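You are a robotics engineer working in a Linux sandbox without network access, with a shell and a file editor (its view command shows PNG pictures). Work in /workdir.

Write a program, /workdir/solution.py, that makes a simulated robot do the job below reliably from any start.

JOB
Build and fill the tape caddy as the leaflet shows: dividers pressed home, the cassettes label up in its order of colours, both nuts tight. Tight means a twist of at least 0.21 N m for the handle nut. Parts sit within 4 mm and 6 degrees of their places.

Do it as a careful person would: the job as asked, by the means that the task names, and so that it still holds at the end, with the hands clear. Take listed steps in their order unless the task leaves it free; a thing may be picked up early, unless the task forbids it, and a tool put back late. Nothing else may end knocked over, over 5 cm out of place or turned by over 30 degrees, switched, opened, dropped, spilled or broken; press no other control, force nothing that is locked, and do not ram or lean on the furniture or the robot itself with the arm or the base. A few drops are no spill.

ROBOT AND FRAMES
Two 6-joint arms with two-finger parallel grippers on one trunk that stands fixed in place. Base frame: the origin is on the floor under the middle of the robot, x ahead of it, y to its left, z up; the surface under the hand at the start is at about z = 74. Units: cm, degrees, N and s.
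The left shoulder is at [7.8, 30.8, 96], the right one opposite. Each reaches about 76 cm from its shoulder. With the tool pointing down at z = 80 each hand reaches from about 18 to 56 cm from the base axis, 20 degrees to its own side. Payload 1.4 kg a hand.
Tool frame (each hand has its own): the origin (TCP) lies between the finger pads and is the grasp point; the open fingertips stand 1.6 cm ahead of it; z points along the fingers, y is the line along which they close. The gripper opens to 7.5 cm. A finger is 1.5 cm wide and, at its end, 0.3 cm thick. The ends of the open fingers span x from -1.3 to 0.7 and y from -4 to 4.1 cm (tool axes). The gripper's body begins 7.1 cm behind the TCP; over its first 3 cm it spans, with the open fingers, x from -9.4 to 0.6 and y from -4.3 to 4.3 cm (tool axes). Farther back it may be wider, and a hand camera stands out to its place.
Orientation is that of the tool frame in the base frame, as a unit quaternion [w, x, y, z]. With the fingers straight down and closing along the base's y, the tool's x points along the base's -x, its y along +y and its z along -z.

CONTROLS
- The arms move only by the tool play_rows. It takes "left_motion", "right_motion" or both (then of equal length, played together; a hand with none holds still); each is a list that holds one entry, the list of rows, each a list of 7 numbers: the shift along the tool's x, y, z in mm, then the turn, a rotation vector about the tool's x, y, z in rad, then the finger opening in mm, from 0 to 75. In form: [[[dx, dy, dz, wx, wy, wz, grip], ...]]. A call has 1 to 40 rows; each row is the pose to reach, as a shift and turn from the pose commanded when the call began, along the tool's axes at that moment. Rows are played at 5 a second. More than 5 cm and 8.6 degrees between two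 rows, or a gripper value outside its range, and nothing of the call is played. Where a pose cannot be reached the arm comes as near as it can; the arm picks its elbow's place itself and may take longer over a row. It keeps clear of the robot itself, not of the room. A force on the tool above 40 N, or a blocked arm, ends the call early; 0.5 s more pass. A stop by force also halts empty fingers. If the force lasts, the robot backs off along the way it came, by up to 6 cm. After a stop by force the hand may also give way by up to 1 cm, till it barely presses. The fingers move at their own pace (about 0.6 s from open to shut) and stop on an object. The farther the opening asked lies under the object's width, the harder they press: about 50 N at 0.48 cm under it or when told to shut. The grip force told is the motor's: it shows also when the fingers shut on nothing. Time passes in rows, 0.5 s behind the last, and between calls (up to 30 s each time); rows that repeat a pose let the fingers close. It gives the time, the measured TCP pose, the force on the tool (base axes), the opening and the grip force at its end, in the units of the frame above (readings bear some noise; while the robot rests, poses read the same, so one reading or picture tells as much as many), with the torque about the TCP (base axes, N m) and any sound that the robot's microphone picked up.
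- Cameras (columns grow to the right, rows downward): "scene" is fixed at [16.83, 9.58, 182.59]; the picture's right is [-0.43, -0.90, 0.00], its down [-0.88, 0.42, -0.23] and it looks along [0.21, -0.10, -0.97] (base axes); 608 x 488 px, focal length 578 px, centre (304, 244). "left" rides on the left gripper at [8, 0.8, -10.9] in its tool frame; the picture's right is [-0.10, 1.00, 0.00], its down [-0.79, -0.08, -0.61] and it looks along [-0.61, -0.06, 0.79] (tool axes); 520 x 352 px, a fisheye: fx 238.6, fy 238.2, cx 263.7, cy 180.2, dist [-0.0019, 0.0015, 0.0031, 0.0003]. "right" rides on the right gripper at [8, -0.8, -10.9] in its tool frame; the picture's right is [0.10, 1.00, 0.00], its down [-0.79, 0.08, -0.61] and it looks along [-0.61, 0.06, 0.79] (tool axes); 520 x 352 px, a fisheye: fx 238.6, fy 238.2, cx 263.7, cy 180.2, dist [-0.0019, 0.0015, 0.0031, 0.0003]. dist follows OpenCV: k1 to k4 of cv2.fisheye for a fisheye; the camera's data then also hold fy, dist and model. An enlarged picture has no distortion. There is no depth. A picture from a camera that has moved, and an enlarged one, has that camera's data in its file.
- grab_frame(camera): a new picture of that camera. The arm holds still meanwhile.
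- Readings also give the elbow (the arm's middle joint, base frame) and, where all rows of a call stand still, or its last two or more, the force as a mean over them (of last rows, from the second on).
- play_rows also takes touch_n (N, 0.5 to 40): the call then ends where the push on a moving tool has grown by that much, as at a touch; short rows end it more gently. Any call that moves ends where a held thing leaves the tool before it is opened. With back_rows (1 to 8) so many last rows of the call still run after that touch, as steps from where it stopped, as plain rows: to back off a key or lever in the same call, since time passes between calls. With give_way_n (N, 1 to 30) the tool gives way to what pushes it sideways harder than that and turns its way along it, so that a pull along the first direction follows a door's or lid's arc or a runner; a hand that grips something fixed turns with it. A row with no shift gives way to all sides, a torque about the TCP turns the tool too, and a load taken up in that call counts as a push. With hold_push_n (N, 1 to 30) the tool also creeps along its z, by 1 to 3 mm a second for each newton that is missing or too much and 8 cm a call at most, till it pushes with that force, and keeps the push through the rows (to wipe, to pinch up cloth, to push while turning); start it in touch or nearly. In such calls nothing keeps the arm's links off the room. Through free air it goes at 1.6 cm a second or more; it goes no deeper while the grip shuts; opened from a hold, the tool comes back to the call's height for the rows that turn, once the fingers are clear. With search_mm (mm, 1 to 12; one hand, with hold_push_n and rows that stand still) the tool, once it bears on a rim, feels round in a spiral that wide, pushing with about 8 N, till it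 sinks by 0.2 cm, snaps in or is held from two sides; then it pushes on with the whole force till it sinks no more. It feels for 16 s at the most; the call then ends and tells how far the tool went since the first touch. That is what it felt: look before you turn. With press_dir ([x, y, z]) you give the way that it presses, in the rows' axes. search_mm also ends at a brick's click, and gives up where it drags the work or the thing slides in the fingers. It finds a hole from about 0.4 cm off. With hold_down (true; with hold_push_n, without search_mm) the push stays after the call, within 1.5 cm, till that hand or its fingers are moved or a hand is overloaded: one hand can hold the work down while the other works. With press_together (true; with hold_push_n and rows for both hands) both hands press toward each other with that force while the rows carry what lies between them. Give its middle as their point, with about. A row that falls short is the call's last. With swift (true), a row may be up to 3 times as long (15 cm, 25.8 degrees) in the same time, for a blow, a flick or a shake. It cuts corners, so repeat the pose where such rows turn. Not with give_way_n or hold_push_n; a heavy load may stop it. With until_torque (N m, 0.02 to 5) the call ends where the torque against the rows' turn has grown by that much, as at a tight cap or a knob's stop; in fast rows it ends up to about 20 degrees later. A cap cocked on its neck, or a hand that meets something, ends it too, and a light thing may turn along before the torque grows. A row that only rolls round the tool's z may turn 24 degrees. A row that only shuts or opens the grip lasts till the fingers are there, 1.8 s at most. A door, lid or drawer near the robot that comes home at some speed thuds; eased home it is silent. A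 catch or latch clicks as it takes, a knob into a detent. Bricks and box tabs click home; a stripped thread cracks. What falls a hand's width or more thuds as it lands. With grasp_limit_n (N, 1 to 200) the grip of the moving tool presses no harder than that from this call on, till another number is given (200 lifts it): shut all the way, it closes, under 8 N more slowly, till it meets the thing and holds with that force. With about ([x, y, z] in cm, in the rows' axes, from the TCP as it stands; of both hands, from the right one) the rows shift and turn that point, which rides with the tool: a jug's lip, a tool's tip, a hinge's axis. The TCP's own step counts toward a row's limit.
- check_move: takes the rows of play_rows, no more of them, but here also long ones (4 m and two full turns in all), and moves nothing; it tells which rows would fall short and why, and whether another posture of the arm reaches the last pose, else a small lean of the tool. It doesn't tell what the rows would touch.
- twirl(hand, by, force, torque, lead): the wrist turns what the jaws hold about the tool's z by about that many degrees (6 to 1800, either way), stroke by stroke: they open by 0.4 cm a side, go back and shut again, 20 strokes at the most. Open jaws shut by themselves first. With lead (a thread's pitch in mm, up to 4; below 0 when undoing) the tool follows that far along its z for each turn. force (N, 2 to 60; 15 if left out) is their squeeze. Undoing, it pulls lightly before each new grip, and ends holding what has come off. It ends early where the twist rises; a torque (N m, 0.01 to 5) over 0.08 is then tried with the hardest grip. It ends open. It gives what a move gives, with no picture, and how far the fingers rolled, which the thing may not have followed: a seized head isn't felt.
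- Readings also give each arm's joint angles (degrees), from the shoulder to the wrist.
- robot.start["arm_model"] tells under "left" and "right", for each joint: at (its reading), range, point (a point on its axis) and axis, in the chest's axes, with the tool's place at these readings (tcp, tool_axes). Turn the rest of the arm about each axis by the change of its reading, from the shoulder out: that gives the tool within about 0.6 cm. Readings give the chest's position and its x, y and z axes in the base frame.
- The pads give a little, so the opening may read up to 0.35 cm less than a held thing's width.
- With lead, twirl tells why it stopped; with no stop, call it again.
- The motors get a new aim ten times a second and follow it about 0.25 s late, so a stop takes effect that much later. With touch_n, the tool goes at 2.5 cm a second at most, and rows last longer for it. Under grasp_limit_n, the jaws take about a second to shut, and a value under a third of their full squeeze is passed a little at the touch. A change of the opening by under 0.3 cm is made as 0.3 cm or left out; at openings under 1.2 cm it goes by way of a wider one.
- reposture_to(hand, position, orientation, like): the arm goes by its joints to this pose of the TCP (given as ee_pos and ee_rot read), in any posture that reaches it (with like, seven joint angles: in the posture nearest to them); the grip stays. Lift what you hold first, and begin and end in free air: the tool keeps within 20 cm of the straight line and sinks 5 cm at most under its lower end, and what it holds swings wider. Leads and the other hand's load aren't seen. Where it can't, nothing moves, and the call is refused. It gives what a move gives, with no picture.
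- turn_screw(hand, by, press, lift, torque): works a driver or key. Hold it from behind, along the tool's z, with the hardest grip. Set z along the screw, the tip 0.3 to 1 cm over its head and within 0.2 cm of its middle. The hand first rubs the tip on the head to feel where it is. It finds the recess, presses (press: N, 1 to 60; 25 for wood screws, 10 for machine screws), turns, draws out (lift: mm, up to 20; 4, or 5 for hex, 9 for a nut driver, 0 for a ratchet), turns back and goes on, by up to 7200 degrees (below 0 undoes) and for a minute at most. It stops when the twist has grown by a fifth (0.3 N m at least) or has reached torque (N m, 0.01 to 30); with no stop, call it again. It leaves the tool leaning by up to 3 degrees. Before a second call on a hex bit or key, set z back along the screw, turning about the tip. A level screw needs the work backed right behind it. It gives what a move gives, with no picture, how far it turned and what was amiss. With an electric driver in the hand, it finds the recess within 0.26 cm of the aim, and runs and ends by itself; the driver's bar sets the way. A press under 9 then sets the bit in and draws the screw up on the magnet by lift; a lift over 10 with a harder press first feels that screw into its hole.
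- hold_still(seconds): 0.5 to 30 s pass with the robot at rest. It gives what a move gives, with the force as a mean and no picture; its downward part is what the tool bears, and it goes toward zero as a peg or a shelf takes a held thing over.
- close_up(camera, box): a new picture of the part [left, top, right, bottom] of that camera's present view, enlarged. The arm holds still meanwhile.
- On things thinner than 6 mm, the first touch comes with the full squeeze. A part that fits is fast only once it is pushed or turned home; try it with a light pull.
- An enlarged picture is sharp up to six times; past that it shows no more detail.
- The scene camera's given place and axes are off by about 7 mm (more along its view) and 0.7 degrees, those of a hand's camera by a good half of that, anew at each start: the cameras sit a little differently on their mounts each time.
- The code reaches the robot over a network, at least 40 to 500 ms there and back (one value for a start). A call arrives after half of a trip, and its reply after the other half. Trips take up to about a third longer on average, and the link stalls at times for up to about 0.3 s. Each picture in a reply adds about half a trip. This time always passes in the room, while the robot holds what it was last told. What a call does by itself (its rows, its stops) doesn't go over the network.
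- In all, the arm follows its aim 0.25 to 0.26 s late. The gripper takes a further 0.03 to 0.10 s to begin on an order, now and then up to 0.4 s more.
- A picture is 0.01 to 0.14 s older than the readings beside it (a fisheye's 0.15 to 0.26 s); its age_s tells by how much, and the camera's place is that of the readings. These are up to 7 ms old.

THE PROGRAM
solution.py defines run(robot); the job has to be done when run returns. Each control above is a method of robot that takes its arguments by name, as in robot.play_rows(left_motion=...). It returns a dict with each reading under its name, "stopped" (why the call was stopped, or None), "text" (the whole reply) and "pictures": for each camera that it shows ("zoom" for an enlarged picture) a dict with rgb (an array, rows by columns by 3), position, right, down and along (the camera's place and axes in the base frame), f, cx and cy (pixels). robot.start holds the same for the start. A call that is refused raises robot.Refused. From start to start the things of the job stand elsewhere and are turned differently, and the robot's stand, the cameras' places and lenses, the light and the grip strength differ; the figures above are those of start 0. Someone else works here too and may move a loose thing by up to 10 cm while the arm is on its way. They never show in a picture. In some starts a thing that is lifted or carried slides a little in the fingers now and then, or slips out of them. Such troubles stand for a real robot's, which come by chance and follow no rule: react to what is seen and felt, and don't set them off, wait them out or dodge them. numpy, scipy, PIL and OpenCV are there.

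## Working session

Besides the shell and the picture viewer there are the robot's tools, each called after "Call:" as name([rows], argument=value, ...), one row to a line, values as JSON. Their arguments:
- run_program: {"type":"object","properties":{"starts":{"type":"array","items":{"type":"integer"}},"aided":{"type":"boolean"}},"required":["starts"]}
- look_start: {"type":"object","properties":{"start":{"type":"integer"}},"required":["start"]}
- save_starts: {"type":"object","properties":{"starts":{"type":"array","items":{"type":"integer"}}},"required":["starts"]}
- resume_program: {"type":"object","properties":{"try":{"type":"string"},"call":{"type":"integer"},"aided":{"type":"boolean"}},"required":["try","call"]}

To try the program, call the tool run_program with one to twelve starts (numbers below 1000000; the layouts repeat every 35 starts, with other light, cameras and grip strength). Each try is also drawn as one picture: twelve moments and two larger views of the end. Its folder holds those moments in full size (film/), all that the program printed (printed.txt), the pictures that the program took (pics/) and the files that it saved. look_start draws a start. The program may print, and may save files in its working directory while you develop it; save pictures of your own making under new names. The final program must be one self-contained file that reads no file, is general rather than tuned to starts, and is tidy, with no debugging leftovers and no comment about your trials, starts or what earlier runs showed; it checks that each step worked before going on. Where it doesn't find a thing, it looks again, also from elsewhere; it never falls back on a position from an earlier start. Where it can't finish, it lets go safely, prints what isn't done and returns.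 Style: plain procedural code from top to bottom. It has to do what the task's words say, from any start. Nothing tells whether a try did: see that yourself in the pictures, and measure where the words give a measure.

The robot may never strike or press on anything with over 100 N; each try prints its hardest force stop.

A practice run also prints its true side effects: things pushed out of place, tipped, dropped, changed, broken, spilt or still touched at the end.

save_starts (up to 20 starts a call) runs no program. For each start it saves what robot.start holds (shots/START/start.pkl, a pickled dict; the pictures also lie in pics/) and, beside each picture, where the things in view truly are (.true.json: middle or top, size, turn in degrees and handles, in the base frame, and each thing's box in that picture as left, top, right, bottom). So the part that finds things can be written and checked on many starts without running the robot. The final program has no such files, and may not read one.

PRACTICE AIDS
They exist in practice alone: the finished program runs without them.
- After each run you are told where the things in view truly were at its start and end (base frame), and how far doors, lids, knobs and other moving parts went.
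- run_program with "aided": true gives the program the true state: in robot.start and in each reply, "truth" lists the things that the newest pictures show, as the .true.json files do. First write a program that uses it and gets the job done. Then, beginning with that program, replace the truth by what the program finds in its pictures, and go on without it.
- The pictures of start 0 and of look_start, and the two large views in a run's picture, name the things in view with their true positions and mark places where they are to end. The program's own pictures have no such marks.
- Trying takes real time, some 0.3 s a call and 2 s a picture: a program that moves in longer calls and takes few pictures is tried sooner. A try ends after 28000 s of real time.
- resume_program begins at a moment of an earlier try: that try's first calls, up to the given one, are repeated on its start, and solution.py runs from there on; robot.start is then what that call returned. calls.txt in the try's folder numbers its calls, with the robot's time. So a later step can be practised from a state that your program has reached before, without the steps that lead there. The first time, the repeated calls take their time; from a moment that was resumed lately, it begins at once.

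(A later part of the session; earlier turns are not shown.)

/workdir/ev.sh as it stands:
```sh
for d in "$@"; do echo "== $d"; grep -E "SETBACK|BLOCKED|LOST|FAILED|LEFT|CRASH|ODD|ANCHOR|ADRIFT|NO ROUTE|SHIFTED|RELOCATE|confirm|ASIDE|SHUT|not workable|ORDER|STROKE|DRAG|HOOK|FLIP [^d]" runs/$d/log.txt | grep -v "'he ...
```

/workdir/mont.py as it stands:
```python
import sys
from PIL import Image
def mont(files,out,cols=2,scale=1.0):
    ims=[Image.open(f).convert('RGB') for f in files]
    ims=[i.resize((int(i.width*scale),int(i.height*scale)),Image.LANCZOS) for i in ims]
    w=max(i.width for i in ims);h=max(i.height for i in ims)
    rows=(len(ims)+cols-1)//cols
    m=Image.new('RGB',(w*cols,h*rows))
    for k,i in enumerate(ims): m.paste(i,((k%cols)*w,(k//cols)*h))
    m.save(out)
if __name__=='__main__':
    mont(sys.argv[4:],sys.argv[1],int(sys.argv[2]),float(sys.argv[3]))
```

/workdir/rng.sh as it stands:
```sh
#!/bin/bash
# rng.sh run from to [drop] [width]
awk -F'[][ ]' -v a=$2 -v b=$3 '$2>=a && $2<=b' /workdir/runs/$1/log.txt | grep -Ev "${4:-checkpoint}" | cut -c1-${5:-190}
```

Call:
run_program(starts=[37,38,41,42,44,46,47,48,49,50,51,52])

```text
start 37: the program ran to its end; ended at 2939 s after 2030 calls; force stops 0; side effects: none; picture: runs/036_start37/film.png
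truly, at the start (base frame, cm): caddy base middle [63.5, 17.1, 81.7], turned -87.0 degrees; caddy upright middle [47.7, -34.0, 79.2], turned 90.0 degrees; caddy upright middle [60.7, -21.9, 79.2], turned -44.0 degrees; caddy handle middle [40.6, 6.7, 74.8], turned -91.0 degrees; head cleaner bottle middle [47.3, 7.1, 77.7], turned 116.0 degrees; green cassette middle [42.0, 34.8, 78.0], turned -93.0 degrees; red cassette middle [42.5, 44.7, 78.0], turned -93.0 degrees; blue cassette middle [41.8, 28.2, 78.0], turned -93.0 degrees; yellow cassette middle [42.2, 38.1, 78.0], turned -93.0 degrees; purple cassette middle [42.6, 48.0, 78.0], turned -93.0 degrees; orange cassette middle [41.9, 31.5, 78.0], turned -93.0 degrees; black cassette middle [42.3, 41.4, 78.0], turned -93.0 degrees; tape divider middle [51.2, -9.7, 74.7], turned 41.0 degrees; tape divider middle [53.5, -22.2, 74.7], turned 171.0 degrees; tape divider middle [73.4, -19.2, 74.7], turned 111.0 degrees; tape divider middle [37.1, -13.2, 74.7], turned 17.0 degrees
truly, at the end (base frame, cm): caddy base middle [55.7, 10.0, 81.7], turned -95.0 degrees; caddy upright middle [54.9, 0.4, 81.2], turned 85.0 degrees; caddy upright middle [56.9, 24.4, 81.2], turned 85.0 degrees; caddy handle middle [55.9, 12.5, 87.3], turned -95.0 degrees; head cleaner bottle middle [54.6, -3.6, 78.4], turned 119.0 degrees; green cassette middle [56.8, 22.4, 79.4], turned -95.0 degrees; red cassette middle [56.4, 19.0, 79.4], turned -95.0 degrees; blue cassette middle [56.6, 15.6, 79.9], turned -95.0 degrees; yellow cassette middle [55.8, 12.3, 79.4], turned -95.0 degrees; purple cassette middle [55.6, 8.9, 79.4], turned -95.0 degrees; orange cassette middle [55.2, 5.6, 79.4], turned -95.0 degrees; black cassette middle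 [55.1, 2.2, 79.4], turned -95.0 degrees; tape divider middle [55.2, 4.0, 77.9], turned -94.0 degrees; tape divider middle [55.5, 7.4, 77.9], turned 85.0 degrees; tape divider middle [55.7, 10.7, 77.9], turned -95.0 degrees; handle nut middle [56.9, 24.4, 88.8], turned -36.0 degrees

start 38: the program ran to its end; ended at 2240 s after 1601 calls; force stops 0; side effects: none; picture: runs/036_start38/film.png
truly, at the start (base frame, cm): caddy base middle [50.0, -1.0, 81.7], turned -90.0 degrees; caddy upright middle [40.1, -27.3, 79.2], turned 140.0 degrees; caddy upright middle [43.6, -52.3, 79.2], turned -58.0 degrees; caddy handle middle [35.1, 0.1, 74.8], turned 71.0 degrees; head cleaner bottle middle [46.2, -30.3, 77.7], turned 162.0 degrees; green cassette middle [40.5, 28.1, 78.0], turned -113.0 degrees; red cassette middle [44.4, 37.2, 78.0], turned -113.0 degrees; blue cassette middle [37.9, 22.1, 78.0], turned -113.0 degrees; yellow cassette middle [41.8, 31.2, 78.0], turned -113.0 degrees; purple cassette middle [45.7, 40.3, 78.0], turned -113.0 degrees; orange cassette middle [39.2, 25.1, 78.0], turned -113.0 degrees; black cassette middle [43.1, 34.2, 78.0], turned -113.0 degrees; tape divider middle [35.8, -19.0, 74.7], turned 74.0 degrees; tape divider middle [56.4, -27.3, 74.7], turned -132.0 degrees; tape divider middle [44.1, -38.0, 74.7], turned -79.0 degrees; tape divider middle [65.1, -25.4, 74.7], turned -16.0 degrees
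truly, at the end (base frame, cm): caddy base middle [50.0, -1.0, 81.7], turned -90.0 degrees; caddy upright middle [50.0, 13.5, 81.2], turned 90.0 degrees; caddy upright middle [50.0, -10.7, 81.2], turned -90.0 degrees; caddy handle middle [50.0, 1.4, 87.3], turned -90.0 degrees; head cleaner bottle middle [50.0, -14.6, 78.4], turned 89.0 degrees; green cassette middle [50.1, 11.4, 79.4], turned -90.0 degrees; red cassette middle [49.8, 8.2, 79.4], turned -90.0 degrees; blue cassette middle [50.0, 4.6, 79.4], turned -90.0 degrees; yellow cassette middle [50.0, 1.4, 79.4], turned -90.0 degrees; purple cassette middle [50.0, -2.0, 79.4], turned -90.0 degrees; orange cassette middle [50.0, -5.4, 79.4], turned -90.0 degrees; black cassette middle [49.9, -8.7, 79.4], turned -90.0 degrees; handle nut middle [49.9, -10.6, 88.8], turned -74.0 degrees; handle nut middle [50.0, 13.4, 88.8], turned -152.0 degrees; tape holder middle [41.8, 31.2, 75.2], turned -113.0 degrees

start 41: the program ran to its end; ended at 1599 s after 990 calls; force stops 6, the hardest at 50 N; side effects: none; picture: runs/036_start41/film.png
truly, at the start (base frame, cm): caddy base middle [48.4, -1.7, 81.7], turned -89.0 degrees; caddy upright middle [55.7, -25.3, 79.2], turned 61.0 degrees; caddy upright middle [63.8, -28.1, 79.2], turned -27.0 degrees; caddy handle middle [36.8, -9.1, 74.8], turned -98.0 degrees; head cleaner bottle middle [45.6, -29.4, 77.7], turned 74.0 degrees; green cassette middle [38.5, 31.7, 78.0], turned -86.0 degrees; red cassette middle [37.7, 41.5, 78.0], turned -86.0 degrees; blue cassette middle [39.0, 25.1, 78.0], turned -86.0 degrees; yellow cassette middle [38.2, 35.0, 78.0], turned -86.0 degrees; purple cassette middle [37.5, 44.8, 78.0], turned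 -86.0 degrees; orange cassette middle [38.7, 28.4, 78.0], turned -86.0 degrees; black cassette middle [38.0, 38.3, 78.0], turned -86.0 degrees; tape divider middle [42.6, -37.1, 74.7], turned 64.0 degrees; tape divider middle [64.2, -13.4, 74.7], turned -164.0 degrees; tape divider middle [58.7, -38.8, 74.7], turned -91.0 degrees; tape divider middle [42.3, -48.1, 74.7], turned 94.0 degrees
truly, at the end (base frame, cm): caddy base middle [48.4, -1.7, 81.7], turned -89.0 degrees; caddy upright middle [55.7, -25.3, 79.2], turned 61.0 degrees; caddy upright middle [63.8, -28.1, 79.2], turned -27.0 degrees; caddy handle middle [37.3, -9.2, 74.8], turned -100.0 degrees; head cleaner bottle middle [45.6, -29.4, 77.7], turned 74.0 degrees; green cassette middle [38.5, 31.7, 78.0], turned -86.0 degrees; red cassette middle [37.7, 41.5, 78.0], turned -86.0 degrees; blue cassette middle [39.0, 25.1, 78.0], turned -86.0 degrees; yellow cassette middle [38.2, 35.0, 78.0], turned -86.0 degrees; purple cassette middle [37.5, 44.8, 78.0], turned -86.0 degrees; orange cassette middle [38.7, 28.4, 78.0], turned -86.0 degrees; black cassette middle [38.0, 38.3, 78.0], turned -86.0 degrees; tape divider middle [48.5, -1.0, 81.7], turned -90.0 degrees; tape divider middle [48.3, 9.0, 77.9], turned -89.0 degrees; tape divider middle [48.4, -1.0, 77.9], turned 91.0 degrees; tape divider middle [42.3, -48.1, 74.7], turned 94.0 degrees
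LEFT ['divider 1', 'divider 2', 'divider 3', 'divider 4', 'divider 5']

start 42: the program ran to its end; ended at 2587 s after 1596 calls; force stops 0; side effects: none; picture: runs/036_start42/film.png
truly, at the start (base frame, cm): caddy base middle [48.7, 2.5, 81.7], turned -92.0 degrees; caddy upright middle [54.5, -20.1, 79.2], turned -11.0 degrees; caddy upright middle [61.2, -27.2, 79.2], turned 58.0 degrees; caddy handle middle [34.8, 1.6, 74.8], turned -96.0 degrees; head cleaner bottle middle [35.3, -21.4, 77.7], turned 7.0 degrees; green cassette middle [41.0, 35.3, 78.0], turned -77.0 degrees; red cassette middle [38.8, 45.0, 78.0], turned -77.0 degrees; blue cassette middle [42.6, 28.9, 78.0], turned -77.0 degrees; yellow cassette middle [40.3, 38.6, 78.0], turned -77.0 degrees; purple cassette middle [38.0, 48.2, 78.0], turned -77.0 degrees; orange cassette middle [41.8, 32.1, 78.0], turned -77.0 degrees; black cassette middle [39.5, 41.8, 78.0], turned -77.0 degrees; tape divider middle [35.6, -16.4, 74.7], turned 87.0 degrees; tape divider middle [45.3, -21.8, 74.7], turned 16.0 degrees; tape divider middle [36.1, -29.2, 74.7], turned -21.0 degrees; tape divider middle [49.8, -31.7, 74.7], turned -119.0 degrees
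truly, at the end (base frame, cm): caddy base middle [48.7, 2.5, 81.7], turned -92.0 degrees; caddy upright middle [49.4, 16.9, 81.2], turned -93.0 degrees; caddy upright middle [48.3, -7.1, 81.2], turned 88.0 degrees; caddy handle middle [48.8, 5.0, 87.3], turned 88.0 degrees; head cleaner bottle middle [48.0, -11.1, 78.4], turned 12.0 degrees; green cassette middle [49.4, 14.9, 79.4], turned -92.0 degrees; red cassette middle [49.1, 11.6, 79.4], turned -92.0 degrees; blue cassette middle [49.1, 8.2, 79.4], turned -92.0 degrees; yellow cassette middle [48.7, 4.9, 79.4], turned -92.0 degrees; purple cassette middle [48.7, 1.5, 79.4], turned -92.0 degrees; orange cassette middle [48.5, -1.8, 79.4], turned -92.0 degrees; black cassette middle [48.4, -5.2, 79.4], turned -92.0 degrees; tape divider middle [49.0, 9.9, 77.9], turned 87.0 degrees; tape divider middle [48.9, 6.6, 77.9], turned 87.0 degrees; tape divider middle [48.7, 3.2, 77.9], turned -92.0 degrees; tape divider middle [48.6, -0.1, 77.9], turned -92.0 degrees

start 44: the program ran to its end; ended at 2208 s after 1635 calls; force stops 0; side effects: none; picture: runs/036_start44/film.png
truly, at the start (base frame, cm): caddy base middle [46.5, -0.1, 81.7], turned -91.0 degrees; caddy upright middle [30.5, -48.9, 79.2], turned -82.0 degrees; caddy upright middle [49.2, -22.8, 79.2], turned -122.0 degrees; caddy handle middle [30.7, -0.1, 74.8], turned -103.0 degrees; head cleaner bottle middle [26.7, -20.4, 77.7], turned -81.0 degrees; green cassette middle [41.0, 28.5, 78.0], turned -105.0 degrees; red cassette middle [43.6, 38.0, 78.0], turned -105.0 degrees; blue cassette middle [39.3, 22.1, 78.0], turned -105.0 degrees; yellow cassette middle [41.9, 31.6, 78.0], turned -105.0 degrees; purple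 cassette middle [44.5, 41.2, 78.0], turned -105.0 degrees; orange cassette middle [40.1, 25.3, 78.0], turned -105.0 degrees; black cassette middle [42.7, 34.8, 78.0], turned -105.0 degrees; tape divider middle [34.4, -24.3, 74.7], turned -97.0 degrees; tape divider middle [31.6, -32.1, 74.7], turned -67.0 degrees; tape divider middle [41.5, -28.1, 74.7], turned 7.0 degrees; tape divider middle [61.3, -20.2, 74.7], turned 112.0 degrees
truly, at the end (base frame, cm): caddy base middle [46.5, -0.1, 81.7], turned -91.0 degrees; caddy upright middle [46.3, -9.8, 81.2], turned -90.0 degrees; caddy upright middle [46.7, 14.2, 81.2], turned -91.0 degrees; caddy handle middle [46.5, 2.2, 87.3], turned -91.0 degrees; head cleaner bottle middle [46.2, -13.7, 78.4], turned 149.0 degrees; green cassette middle [46.7, 12.2, 79.4], turned -91.0 degrees; red cassette middle [46.6, 8.9, 79.4], turned -91.0 degrees; blue cassette middle [46.6, 5.6, 79.4], turned -91.0 degrees; yellow cassette middle [46.4, 2.2, 79.4], turned -91.0 degrees; purple cassette middle [46.4, -1.1, 79.4], turned -91.0 degrees; orange cassette middle [46.3, -4.5, 79.4], turned -91.0 degrees; black cassette middle [46.3, -7.8, 79.4], turned -91.0 degrees; tape divider middle [46.6, 3.9, 77.9], turned -91.0 degrees; tape divider middle [46.6, 7.3, 77.9], turned -91.0 degrees; tape divider middle [46.5, 0.6, 77.9], turned 88.0 degrees; tape divider middle [46.4, -2.8, 77.9], turned -91.0 degrees

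start 46: the program ran to its end; ended at 2385 s after 1681 calls; force stops 0; side effects: none; picture: runs/036_start46/film.png
truly, at the start (base frame, cm): caddy base middle [50.8, 11.8, 81.7], turned -89.0 degrees; caddy upright middle [61.5, -21.3, 79.2], turned 107.0 degrees; caddy upright middle [56.4, -34.6, 79.2], turned -85.0 degrees; caddy handle middle [66.0, 13.6, 74.8], turned 89.0 degrees; head cleaner bottle middle [50.7, -15.0, 77.7], turned 47.0 degrees; green cassette middle [45.1, 42.0, 78.0], turned -85.0 degrees; red cassette middle [44.3, 51.9, 78.0], turned -85.0 degrees; blue cassette middle [45.6, 35.4, 78.0], turned -85.0 degrees; yellow cassette middle [44.8, 45.3, 78.0], turned -85.0 degrees; purple cassette middle [44.0, 55.2, 78.0], turned -85.0 degrees; orange cassette middle [45.4, 38.7, 78.0], turned -85.0 degrees; black cassette middle [44.6, 48.6, 78.0], turned -85.0 degrees; tape divider middle [40.1, -9.8, 74.7], turned 111.0 degrees; tape divider middle [60.7, -12.4, 74.7], turned 147.0 degrees; tape divider middle [46.5, -34.2, 74.7], turned -7.0 degrees; tape divider middle [36.8, 17.3, 74.7], turned -174.0 degrees
truly, at the end (base frame, cm): caddy base middle [50.3, 9.9, 81.7], turned -87.0 degrees; caddy upright middle [49.7, 24.4, 81.2], turned 92.0 degrees; caddy upright middle [50.7, 0.3, 81.2], turned -87.0 degrees; caddy handle middle [50.2, 12.3, 87.3], turned 93.0 degrees; head cleaner bottle middle [50.9, -3.8, 78.4], turned 24.0 degrees; green cassette middle [49.9, 22.3, 79.4], turned -88.0 degrees; red cassette middle [50.0, 19.0, 79.4], turned -87.0 degrees; blue cassette middle [50.0, 15.6, 79.4], turned -88.0 degrees; yellow cassette middle [50.1, 12.2, 79.4], turned -87.0 degrees; purple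 cassette middle [50.2, 9.0, 79.4], turned -87.0 degrees; orange cassette middle [50.4, 5.5, 79.4], turned -87.0 degrees; black cassette middle [50.7, 2.1, 79.4], turned -87.0 degrees; tape divider middle [49.9, 17.3, 77.9], turned -88.0 degrees; tape divider middle [50.1, 14.0, 77.9], turned -88.0 degrees; tape divider middle [50.5, 4.0, 77.9], turned 93.0 degrees; tape divider middle [49.8, 20.7, 77.9], turned -89.0 degrees

start 47: the program ran to its end; ended at 2893 s after 1754 calls; force stops 0; side effects: none; picture: runs/036_start47/film.png
truly, at the start (base frame, cm): caddy base middle [52.2, 7.9, 81.7], turned -88.0 degrees; caddy upright middle [56.0, -13.9, 79.2], turned 19.0 degrees; caddy upright middle [60.6, -40.6, 79.2], turned 163.0 degrees; caddy handle middle [37.5, 10.4, 74.8], turned 101.0 degrees; head cleaner bottle middle [48.5, -21.6, 77.7], turned 38.0 degrees; green cassette middle [40.5, 36.5, 78.0], turned -87.0 degrees; red cassette middle [40.0, 46.4, 78.0], turned -87.0 degrees; blue cassette middle [40.9, 29.9, 78.0], turned -87.0 degrees; yellow cassette middle [40.3, 39.8, 78.0], turned -87.0 degrees; purple cassette middle [39.8, 49.7, 78.0], turned -87.0 degrees; orange cassette middle [40.7, 33.2, 78.0], turned -87.0 degrees; black cassette middle [40.1, 43.1, 78.0], turned -87.0 degrees; tape divider middle [45.4, -28.1, 74.7], turned 81.0 degrees; tape divider middle [38.9, -36.3, 74.7], turned 57.0 degrees; tape divider middle [38.6, -19.0, 74.7], turned 91.0 degrees; tape divider middle [64.8, -11.0, 74.7], turned -36.0 degrees
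truly, at the end (base frame, cm): caddy base middle [51.9, 7.9, 81.7], turned -88.0 degrees; caddy upright middle [51.5, 22.3, 81.2], turned 91.0 degrees; caddy upright middle [52.1, -1.8, 81.2], turned -89.0 degrees; caddy handle middle [51.8, 10.2, 87.3], turned -89.0 degrees; head cleaner bottle middle [52.3, -5.7, 78.4], turned -33.0 degrees; green cassette middle [51.7, 20.3, 79.4], turned -88.0 degrees; red cassette middle [51.5, 17.1, 79.4], turned -88.0 degrees; blue cassette middle [51.8, 13.6, 79.4], turned -89.0 degrees; yellow cassette middle [51.8, 10.3, 79.4], turned -88.0 degrees; purple cassette middle [52.0, 6.9, 79.4], turned -88.0 degrees; orange cassette middle [52.0, 3.5, 79.4], turned -89.0 degrees; black cassette middle [52.0, 0.1, 79.4], turned -88.0 degrees; tape divider middle [51.9, 8.6, 77.9], turned -88.0 degrees; tape divider middle [52.1, 1.9, 77.9], turned -88.0 degrees; tape divider middle [51.7, 15.3, 77.9], turned -88.0 degrees; tape divider middle [51.8, 11.9, 77.9], turned 91.0 degrees

start 48: the program ran to its end; ended at 2267 s after 1648 calls; force stops 0; side effects: none; picture: runs/036_start48/film.png
truly, at the start (base frame, cm): caddy base middle [50.0, -1.0, 81.7], turned -90.0 degrees; caddy upright middle [50.3, -33.8, 79.2], turned 34.0 degrees; caddy upright middle [62.0, -17.4, 79.2], turned -53.0 degrees; caddy handle middle [34.3, 1.5, 74.8], turned -91.0 degrees; head cleaner bottle middle [37.5, -33.0, 77.7], turned 92.0 degrees; green cassette middle [38.4, 30.8, 78.0], turned -97.0 degrees; red cassette middle [39.6, 40.6, 78.0], turned -97.0 degrees; blue cassette middle [37.5, 24.2, 78.0], turned -97.0 degrees; yellow cassette middle [38.8, 34.0, 78.0], turned -97.0 degrees; purple cassette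 middle [40.0, 43.8, 78.0], turned -97.0 degrees; orange cassette middle [38.0, 27.5, 78.0], turned -97.0 degrees; black cassette middle [39.2, 37.3, 78.0], turned -97.0 degrees; tape divider middle [47.9, -25.6, 74.7], turned 15.0 degrees; tape divider middle [45.9, -46.6, 74.7], turned 49.0 degrees; tape divider middle [37.7, -17.3, 74.7], turned -96.0 degrees; tape divider middle [40.1, -26.3, 74.7], turned 56.0 degrees
truly, at the end (base frame, cm): caddy base middle [50.0, -1.0, 81.7], turned -90.0 degrees; caddy upright middle [50.0, -10.6, 81.2], turned 90.0 degrees; caddy upright middle [50.1, 13.4, 81.2], turned -90.0 degrees; caddy handle middle [50.0, 1.4, 87.3], turned -90.0 degrees; head cleaner bottle middle [49.9, -14.7, 78.4], turned 133.0 degrees; green cassette middle [50.0, 11.4, 79.4], turned -90.0 degrees; red cassette middle [50.0, 8.0, 79.4], turned -90.0 degrees; blue cassette middle [50.0, 4.7, 79.4], turned -90.0 degrees; yellow cassette middle [49.9, 1.5, 79.4], turned -90.0 degrees; purple cassette middle [50.0, -2.1, 79.4], turned -90.0 degrees; orange cassette middle [50.0, -5.4, 79.4], turned -91.0 degrees; black cassette middle [50.0, -8.6, 79.4], turned -90.0 degrees; tape divider middle [50.0, -7.0, 77.9], turned -90.0 degrees; handle nut middle [50.0, -10.7, 88.8], turned -179.0 degrees; handle nut middle [50.0, 13.4, 88.8], turned 41.0 degrees; tape holder middle [38.8, 34.0, 75.2], turned -97.0 degrees

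start 49: the program ran to its end; ended at 2689 s after 1917 calls; force stops 0; side effects: none; picture: runs/036_start49/film.png
truly, at the start (base frame, cm): caddy base middle [46.9, -1.3, 81.7], turned 94.0 degrees; caddy upright middle [41.3, -22.5, 79.2], turned 125.0 degrees; caddy upright middle [34.3, -31.7, 79.2], turned 124.0 degrees; caddy handle middle [31.0, -5.2, 74.8], turned -88.0 degrees; head cleaner bottle middle [57.4, -41.8, 77.7], turned -111.0 degrees; green cassette middle [28.8, 24.0, 78.0], turned -84.0 degrees; red cassette middle [27.8, 33.8, 78.0], turned -84.0 degrees; blue cassette middle [29.5, 17.4, 78.0], turned -84.0 degrees; yellow cassette middle [28.5, 27.3, 78.0], turned -84.0 degrees; purple cassette middle [27.4, 37.1, 78.0], turned -84.0 degrees; orange cassette middle [29.2, 20.7, 78.0], turned -84.0 degrees; black cassette middle [28.1, 30.5, 78.0], turned -84.0 degrees; tape divider middle [63.4, -24.5, 74.7], turned 179.0 degrees; tape divider middle [39.6, -49.4, 74.7], turned -51.0 degrees; tape divider middle [55.9, -34.4, 74.7], turned 78.0 degrees; tape divider middle [46.6, -40.5, 74.7], turned 37.0 degrees
truly, at the end (base frame, cm): caddy base middle [46.7, -1.3, 81.7], turned 94.0 degrees; caddy upright middle [46.1, 8.4, 81.2], turned 94.0 degrees; caddy upright middle [47.6, -15.7, 81.2], turned 94.0 degrees; caddy handle middle [46.8, -3.7, 87.3], turned 94.0 degrees; head cleaner bottle middle [45.7, 12.4, 78.4], turned 35.0 degrees; green cassette middle [47.5, -13.7, 79.4], turned 94.0 degrees; red cassette middle [47.4, -10.3, 79.4], turned -86.0 degrees; blue cassette middle [47.0, -7.0, 79.4], turned -86.0 degrees; yellow cassette middle [46.8, -3.6, 79.4], turned -86.0 degrees; purple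 cassette middle [46.6, -0.3, 79.4], turned -86.0 degrees; orange cassette middle [46.3, 2.9, 79.4], turned -86.0 degrees; black cassette middle [46.3, 6.4, 79.4], turned -86.0 degrees; tape divider middle [46.3, 4.7, 77.9], turned -87.0 degrees; tape divider middle [47.4, -12.0, 77.9], turned 95.0 degrees; tape divider middle [46.8, -2.0, 77.9], turned -86.0 degrees; tape divider middle [47.2, -8.7, 77.9], turned -87.0 degrees

start 50: the program ran to its end; ended at 2276 s after 1660 calls; force stops 0; side effects: none; picture: runs/036_start50/film.png
truly, at the start (base frame, cm): caddy base middle [48.7, -0.4, 81.7], turned -86.0 degrees; caddy upright middle [47.3, -41.1, 79.2], turned -173.0 degrees; caddy upright middle [45.6, -28.8, 79.2], turned 28.0 degrees; caddy handle middle [33.5, 2.3, 74.8], turned -90.0 degrees; head cleaner bottle middle [31.1, -35.0, 77.7], turned 20.0 degrees; green cassette middle [40.1, 29.0, 78.0], turned -107.0 degrees; red cassette middle [42.9, 38.5, 78.0], turned -107.0 degrees; blue cassette middle [38.2, 22.7, 78.0], turned -107.0 degrees; yellow cassette middle [41.0, 32.2, 78.0], turned -107.0 degrees; purple cassette middle [43.9, 41.7, 78.0], turned -107.0 degrees; orange cassette middle [39.2, 25.9, 78.0], turned -107.0 degrees; black cassette middle [42.0, 35.3, 78.0], turned -107.0 degrees; tape divider middle [61.9, -22.7, 74.7], turned 53.0 degrees; tape divider middle [53.0, -23.7, 74.7], turned -36.0 degrees; tape divider middle [39.4, -36.8, 74.7], turned 21.0 degrees; tape divider middle [35.6, -46.5, 74.7], turned -23.0 degrees
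truly, at the end (base frame, cm): caddy base middle [48.7, -0.4, 81.7], turned -86.0 degrees; caddy upright middle [49.4, -10.1, 81.2], turned -86.0 degrees; caddy upright middle [47.8, 14.0, 81.2], turned 94.0 degrees; caddy handle middle [48.5, 2.0, 87.3], turned -86.0 degrees; head cleaner bottle middle [49.6, -14.0, 78.4], turned 63.0 degrees; green cassette middle [47.9, 11.9, 79.4], turned -86.0 degrees; red cassette middle [48.2, 8.7, 79.4], turned -86.0 degrees; blue cassette middle [48.3, 5.2, 79.4], turned -86.0 degrees; yellow cassette middle [48.6, 2.1, 79.4], turned -86.0 degrees; purple cassette middle [48.8, -1.3, 79.4], turned -86.0 degrees; orange cassette middle [49.0, -4.7, 79.4], turned -86.0 degrees; black cassette middle [49.2, -8.1, 79.4], turned -86.0 degrees; tape divider middle [49.1, -6.4, 77.9], turned 95.0 degrees; tape divider middle [48.9, -3.0, 77.9], turned 94.0 degrees; handle nut middle [49.4, -10.0, 88.8], turned 101.0 degrees; handle nut middle [47.8, 14.0, 88.8], turned -101.0 degrees

start 51: the program ran to its end; ended at 2311 s after 1644 calls; force stops 0; side effects: none; picture: runs/036_start51/film.png
truly, at the start (base frame, cm): caddy base middle [50.0, -1.0, 81.7], turned -90.0 degrees; caddy upright middle [37.4, -22.9, 79.2], turned -87.0 degrees; caddy upright middle [69.2, -21.8, 79.2], turned 179.0 degrees; caddy handle middle [37.7, -6.7, 74.8], turned -93.0 degrees; head cleaner bottle middle [63.2, 1.0, 77.7], turned -155.0 degrees; green cassette middle [44.3, 26.1, 78.0], turned -90.0 degrees; red cassette middle [44.4, 36.0, 78.0], turned -90.0 degrees; blue cassette middle [44.3, 19.5, 78.0], turned -90.0 degrees; yellow cassette middle [44.4, 29.4, 78.0], turned -90.0 degrees; purple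 cassette middle [44.4, 39.3, 78.0], turned -90.0 degrees; orange cassette middle [44.3, 22.8, 78.0], turned -90.0 degrees; black cassette middle [44.4, 32.7, 78.0], turned -90.0 degrees; tape divider middle [65.5, -40.1, 74.7], turned 116.0 degrees; tape divider middle [50.3, -27.0, 74.7], turned 10.0 degrees; tape divider middle [35.1, -34.4, 74.7], turned 140.0 degrees; tape divider middle [59.6, -23.6, 74.7], turned 167.0 degrees
truly, at the end (base frame, cm): caddy base middle [50.1, -1.0, 81.7], turned -90.0 degrees; caddy upright middle [50.1, -10.7, 81.2], turned -90.0 degrees; caddy upright middle [50.0, 13.4, 81.2], turned -90.0 degrees; caddy handle middle [50.0, 1.4, 87.3], turned -90.0 degrees; head cleaner bottle middle [50.2, -14.6, 78.4], turned -131.0 degrees; green cassette middle [50.0, 11.4, 79.4], turned -90.0 degrees; red cassette middle [50.1, 8.0, 79.4], turned -90.0 degrees; blue cassette middle [50.1, 4.7, 79.4], turned -90.0 degrees; yellow cassette middle [50.1, 1.3, 79.4], turned -90.0 degrees; purple cassette middle [50.2, -1.9, 79.4], turned -90.0 degrees; orange cassette middle [50.0, -5.4, 79.4], turned -90.0 degrees; black cassette middle [50.0, -8.7, 79.4], turned -90.0 degrees; tape divider middle [50.1, -3.6, 77.9], turned -89.0 degrees; tape divider middle [50.1, -7.0, 77.9], turned -90.0 degrees; handle nut middle [50.0, 13.4, 88.8], turned 170.0 degrees; handle nut middle [50.1, -10.6, 88.8], turned -145.0 degrees

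start 52: the program ran to its end; ended at 2400 s after 1676 calls; force stops 0; side effects: none; picture: runs/036_start52/film.png
truly, at the start (base frame, cm): caddy base middle [50.0, -1.0, 81.7], turned -90.0 degrees; caddy upright middle [57.2, -43.4, 79.2], turned 32.0 degrees; caddy upright middle [42.0, -28.4, 79.2], turned -72.0 degrees; caddy handle middle [35.7, -6.8, 74.8], turned 103.0 degrees; head cleaner bottle middle [65.2, -2.2, 77.7], turned 165.0 degrees; green cassette middle [39.9, 31.9, 78.0], turned -82.0 degrees; red cassette middle [38.6, 41.7, 78.0], turned -82.0 degrees; blue cassette middle [40.8, 25.3, 78.0], turned -82.0 degrees; yellow cassette middle [39.5, 35.2, 78.0], turned -82.0 degrees; purple cassette middle [38.2, 45.0, 78.0], turned -82.0 degrees; orange cassette middle [40.4, 28.6, 78.0], turned -82.0 degrees; black cassette middle [39.1, 38.4, 78.0], turned -82.0 degrees; tape divider middle [58.9, -32.8, 74.7], turned 9.0 degrees; tape divider middle [46.1, -46.5, 74.7], turned 178.0 degrees; tape divider middle [35.9, -35.7, 74.7], turned 146.0 degrees; tape divider middle [49.8, -30.8, 74.7], turned 100.0 degrees
truly, at the end (base frame, cm): caddy base middle [50.1, -1.0, 81.7], turned -90.0 degrees; caddy upright middle [50.1, -10.7, 81.2], turned 90.0 degrees; caddy upright middle [50.0, 13.5, 81.2], turned -90.0 degrees; caddy handle middle [50.1, 1.3, 87.3], turned 90.0 degrees; head cleaner bottle middle [50.0, -14.6, 78.4], turned -153.0 degrees; green cassette middle [50.0, 11.5, 79.4], turned -90.0 degrees; red cassette middle [50.1, 8.0, 79.4], turned -90.0 degrees; blue cassette middle [50.1, 4.7, 79.4], turned -90.0 degrees; yellow cassette middle [50.1, 1.4, 79.4], turned -90.0 degrees; purple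 cassette middle [50.1, -1.9, 79.4], turned -89.0 degrees; orange cassette middle [50.1, -5.4, 79.4], turned -90.0 degrees; black cassette middle [50.1, -8.7, 79.4], turned -89.0 degrees; tape divider middle [50.0, -0.3, 77.9], turned -89.0 degrees; tape divider middle [50.1, -7.0, 77.9], turned -90.0 degrees; tape divider middle [50.1, -3.7, 77.9], turned -89.0 degrees; tape divider middle [50.0, 3.0, 77.9], turned -90.0 degrees
```

```bash
cd /workdir; ./ev.sh 036_start41 | head -60; grep -E "FITTED|DONE|inspected" runs/036_start41/log.txt | head -20 | cut -c1-120
```

```text
== 036_start41
[44 86s 14] ORDER ok missing []
[161 273s 26] play_rows ODD {'stopped': 'stopped in row 4 (right hand): the held thing left the tool'}
[163 275s 26] NO ROUTE right
[163 275s 26] LOST divider 4
[163 275s 26] SETBACK fit
[169 286s 28] confirm divider 4 True
[194 328s 31] play_rows ODD {'stopped': 'stopped in row 5 (right hand): the held thing left the tool'}
[207 344s 32] LOST divider 4
[207 344s 32] SETBACK fit
[268 466s 63] confirm divider 4 False
[295 529s 73] confirm divider 4 False
[337 601s 97] FAILED divider 4
[396 700s 106] ASIDE [ 0.46 -1.12]
[396 700s 106] BLOCKED divider 3 4.19
[407 710s 107] ASIDE [ 0.24 -0.57]
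[407 710s 107] BLOCKED divider 3 3.8
[413 722s 107] BLOCKED divider 3 3.97
[416 727s 108] ASIDE [ 0.86 -0.51]
[416 727s 108] BLOCKED divider 3 4.35
[426 737s 109] ASIDE [ 0.53 -0.33]
[426 737s 109] BLOCKED divider 3 4.36
[429 741s 109] play_rows ODD {'stopped': 'stopped in row 5 (right hand): the force on the tool passed its limit at 42 N (the readings are from after t
[432 746s 109] play_rows ODD {'stopped': 'stopped in row 6 (right hand): the force on the tool passed its limit at 43 N (the readings are from after t
[435 750s 109] play_rows ODD {'stopped': 'stopped in row 7 (right hand): the force on the tool passed its limit at 43 N (the readings are from after t
[438 754s 109] ASIDE [ 0.67 -0.54]
[438 754s 109] BLOCKED divider 3 5.37
[439 755s 109] play_rows ODD {'stopped': 'stopped in row 2 (right hand): the force on the tool passed its limit at 48 N (the readings are from after t
[443 760s 109] play_rows ODD {'stopped': 'stopped in row 7 (right hand): the force on the tool passed its limit at 41 N (the readings are from after t
[446 764s 109] ASIDE [ 0.7  -0.58]
[446 764s 109] BLOCKED divider 3 5.69
[447 765s 109] play_rows ODD {'stopped': 'stopped in row 3 (right hand): the force on the tool passed its limit at 50 N (the readings are from after t
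[451 770s 110] SETBACK fit
[494 834s 115] ASIDE [ 0.3 -1.3]
[494 834s 115] BLOCKED divider 3 4.27
[503 843s 116] ASIDE [ 0.45 -1.83]
[503 843s 116] BLOCKED divider 3 4.44
[505 845s 116] ASIDE [ 0.43 -1.9 ]
[505 845s 116] BLOCKED divider 3 4.44
[507 847s 116] ASIDE [ 0.42 -1.93]
[507 847s 116] BLOCKED divider 3 4.48
[516 853s 118] ASIDE [ 0.51 -1.97]
[516 853s 118] BLOCKED divider 3 4.41
[518 856s 118] ASIDE [ 0.51 -2.03]
[518 856s 118] BLOCKED divider 3 4.49
[520 857s 118] ASIDE [ 0.51 -2.05]
[520 857s 118] BLOCKED divider 3 4.44
[523 862s 118] SETBACK fit
[523 862s 118] ASIDE PLAN divider 3 []
[523 862s 119] ASIDE PLAN divider 3 [('right', 1.4, [34.5, 10.5, 75.9])]
[573 951s 125] BLOCKED divider 3 4.17
[586 968s 127] BLOCKED divider 3 4.27
[592 978s 127] BLOCKED divider 3 4.18
[598 987s 127] BLOCKED divider 3 4.13
[611 1002s 128] BLOCKED divider 3 4.27
[613 1004s 129] ASIDE [-0.17 -1.04]
[613 1004s 129] BLOCKED divider 3 4.65
[615 1007s 129] ASIDE [-0.34 -1.28]
[615 1007s 129] BLOCKED divider 3 3.74
[618 1012s 129] SETBACK fit
[115 201s 21] FITTED divider 6 1 [-0.03 -0.01  0.08 -0.04  0.01 -0.01]
[115 201s 21] DONE divider 6
```

```bash
cd /workdir && ./ev.sh 036_start37 | cut -c1-110 | grep -v HOOK; grep -E "(FITTED|DONE|inspected) (blue|red|yellow)" runs/036_start37/log.txt | cut -c1-120
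```

```text
== 036_start37
[58 108s 17] confirm upright 2 True
[64 116s 17] ORDER ok missing []
[64 116s 20] DRAG 9.62 2.5 0 ('left', array([[-0.71, -0.05,  0.71, 63.04],
[81 151s 30] RELOCATE base scene [0.85 0.85 0.85 0.85 0.84 0.84 0.84 0.84 0.84 0.84 0.84 0.62]
[82 151s 33] DRAG 9.62 4.5 3 ('left', array([[-0.71,  0.04,  0.71, 60.47],
[100 184s 42] RELOCATE base scene [0.89 0.89 0.89 0.89 0.89 0.89 0.89 0.89 0.89 0.89 0.89 0.89]
[101 184s 47] ASIDE PLAN nut 2 [('left', 2.9, [43.5, -12.0, 74.8])]
[126 230s 51] DRAG -14.4 4.5 3 ('left', array([[-0.76,  0.17,  0.63, 60.73],
[140 256s 61] RELOCATE base scene [0.95 0.95 0.95 0.95 0.95 0.95 0.95 0.95 0.95 0.94 0.94 0.94]
[141 256s 64] ASIDE PLAN bottle [('left', 3.0, [45.0, -3.0, 77.7])]
[169 302s 69] ASIDE PLAN bottle [('right', 3.0, [37.5, -43.5, 77.7])]
[201 351s 75] ASIDE PLAN divider 1 [('right', 3.8, [49.5, -48.0, 74.7])]
[232 400s 79] DRAG 9.62 2.5 3 ('left', array([[-0.58,  0.01,  0.82, 55.51],
[247 426s 90] RELOCATE base scene [0.88 0.88 0.88 0.88 0.88 0.88 0.88 0.88 0.88 0.88 0.88 0.88]
[248 426s 92] DRAG 9.62 0 3 ('left', array([[-0.58,  0.07,  0.82, 53.7 ],
[261 456s 102] RELOCATE base scene [0.86 0.86 0.86 0.86 0.86 0.86 0.86 0.86 0.86 0.85 0.85 0.85]
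[498 798s 123] FAILED divider 4
[639 989s 138] ASIDE PLAN upright 1 [('right', 5.6, [39.0, -24.0, 75.0])]
[748 1150s 147] play_rows ODD {'stopped': 'stopped in row 10 (right hand): the held thing left the tool', 'hea
[750 1151s 147] NO ROUTE right
[750 1151s 147] LOST divider 4
[750 1151s 147] SETBACK fit
[756 1162s 150] confirm divider 4 True
[1069 1568s 171] BLOCKED red 3.83
[1139 1646s 176] BLOCKED blue 3.82
[1228 1756s 182] BLOCKED yellow 0.577
[1527 2123s 206] STROKE right 130 -0.5 [-0.87  0.    1.05]
[1772 2516s 214] BLOCKED nut 1 0.4
[1795 2538s 215] STROKE left 140 -0.819 [-0.57  0.    1.37]
[1105 1601s 173] FITTED red 0 [ 0.1   0.2   0.35 -0.03  0.01  0.02]
[1108 1604s 173] inspected red left True 0.0898
[1108 1604s 173] DONE red
[1176 1687s 178] FITTED blue 0 [ 0.27 -0.25  1.61 -0.12 -0.01  0.01]
[1179 1689s 178] inspected blue left True 0.759
[1179 1689s 178] DONE blue
[1251 1788s 183] FITTED yellow 0 [-0.02  0.13  0.89  0.01 -0.02 -0.03]
[1254 1790s 183] inspected yellow left True 0.247
[1254 1790s 183] DONE yellow
```

```bash
cd /workdir && ./rng.sh 036_start37 1160 1179 | cut -c1-140 | grep -v "track scene" ; echo; for d in runs/0{29,31,35,36}_*; do grep "inspected" $d/log.txt; done | awk '{k=$5; if(k=="upright"||k=="divider"||k=="nut"){v=$8;a=$9}else{v=$7;a=$8}; if(k!~/upright|divider|nut|handle|bottle/)k="cassette"; b=int(a*10); if(b>12)b=12; n[k" "v" "b]++} END{for(i in n)print i,n[i]}' | sort -k1,1 -k2,2 -k3,3n | tr '\n' ';'; python mont.py v/m.jpg 3 1 runs/036_start37/o117[89].jpg runs/036_start37/o1108.jpg
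```

```text
[1161 1669s 177] track right base share 0.882 68 surprise 4.04 [ 0.19  0.1  -0.04 -0.03 -0.11 -0.2 ] 
[1162 1669s 177] track right base share 0.908 76 surprise 3.43 [-0.01 -0.    0.05  0.07  0.04  0.07] 
[1162 1669s 178] track right divider 5 share 0.917 36 surprise 1.59 [ 0.03  0.02  0.01  0.01  0.03 -0.05] 
[1162 1669s 178] track right blue share 0.895 76 surprise 28.1 [ 0.07 -0.1   0.19 -0.44 -0.22  0.25] 
[1162 1669s 178] sighted right doubt 0.039 [ 0.01 -0.04  1.37  0.02 -0.58 -0.04]
[1167 1675s 178] settled 5 0.103 [-2.5  1.  -0.4]
[1168 1676s 178] sink -0.175 [ 2.4 -0.4 -0.7] [-0.11  1.89  8.59  0.07 -0.01  0.06]
[1169 1677s 178] sink 0.0341 [ 0.1 -1.   2. ] [-1.15 -1.21  7.83 -0.02 -0.15 -0.03]
[1170 1678s 178] sink 0.0239 [ 0.7 -1.   3.7] [ 0.01 -2.65  5.03 -0.47  0.11  0.15]
[1171 1680s 178] sink 0.212 [ 1.6 -1.1  2.3] [ 0.61 -2.36  4.15 -0.58  0.13  0.27]
[1172 1681s 178] sink 0.339 [ 0.5 -0.4  2.8] [-0.36 -1.07  2.63 -0.46 -0.08 -0.15]
[1173 1682s 178] sink 0.506 [-0.9  1.6  6.1] [ 0.32 -0.65  1.28 -0.35 -0.05 -0.04]
[1176 1687s 178] FITTED blue 0 [ 0.27 -0.25  1.61 -0.12 -0.01  0.01]
[1178 1689s 178] track left base share 0.883 77 surprise 1.14 [-0.05  0.02 -0.03 -0.   -0.    0.18] 
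[1179 1689s 178] track left blue share 0.774 168 surprise 0.747 [-0.05 -0.07  0.08  0.51  0.17  0.1 ] 
[1179 1689s 178] inspected blue left True 0.759
[1179 1689s 178] DONE blue

bottle True 0 1;bottle True 2 8;bottle True 3 7;bottle True 4 5;bottle True 5 1;cassette True 0 5;cassette True 1 17;cassette True 2 29;cassette True 3 41;cassette True 4 42;cassette True 5 24;cassette True 6 5;cassette True 7 3;cassette True 8 1;cassette True 9 1;cassette True 11 1;cassette True 12 1;handle True 1 1;handle True 2 9;handle True 3 9;handle True 4 4;handle True 5 1;handle True 12 1;nut True 3 1;nut True 6 1;upright True 0 3;upright True 1 23;upright True 2 18;upright True 3 3;upright True 4 1;
```

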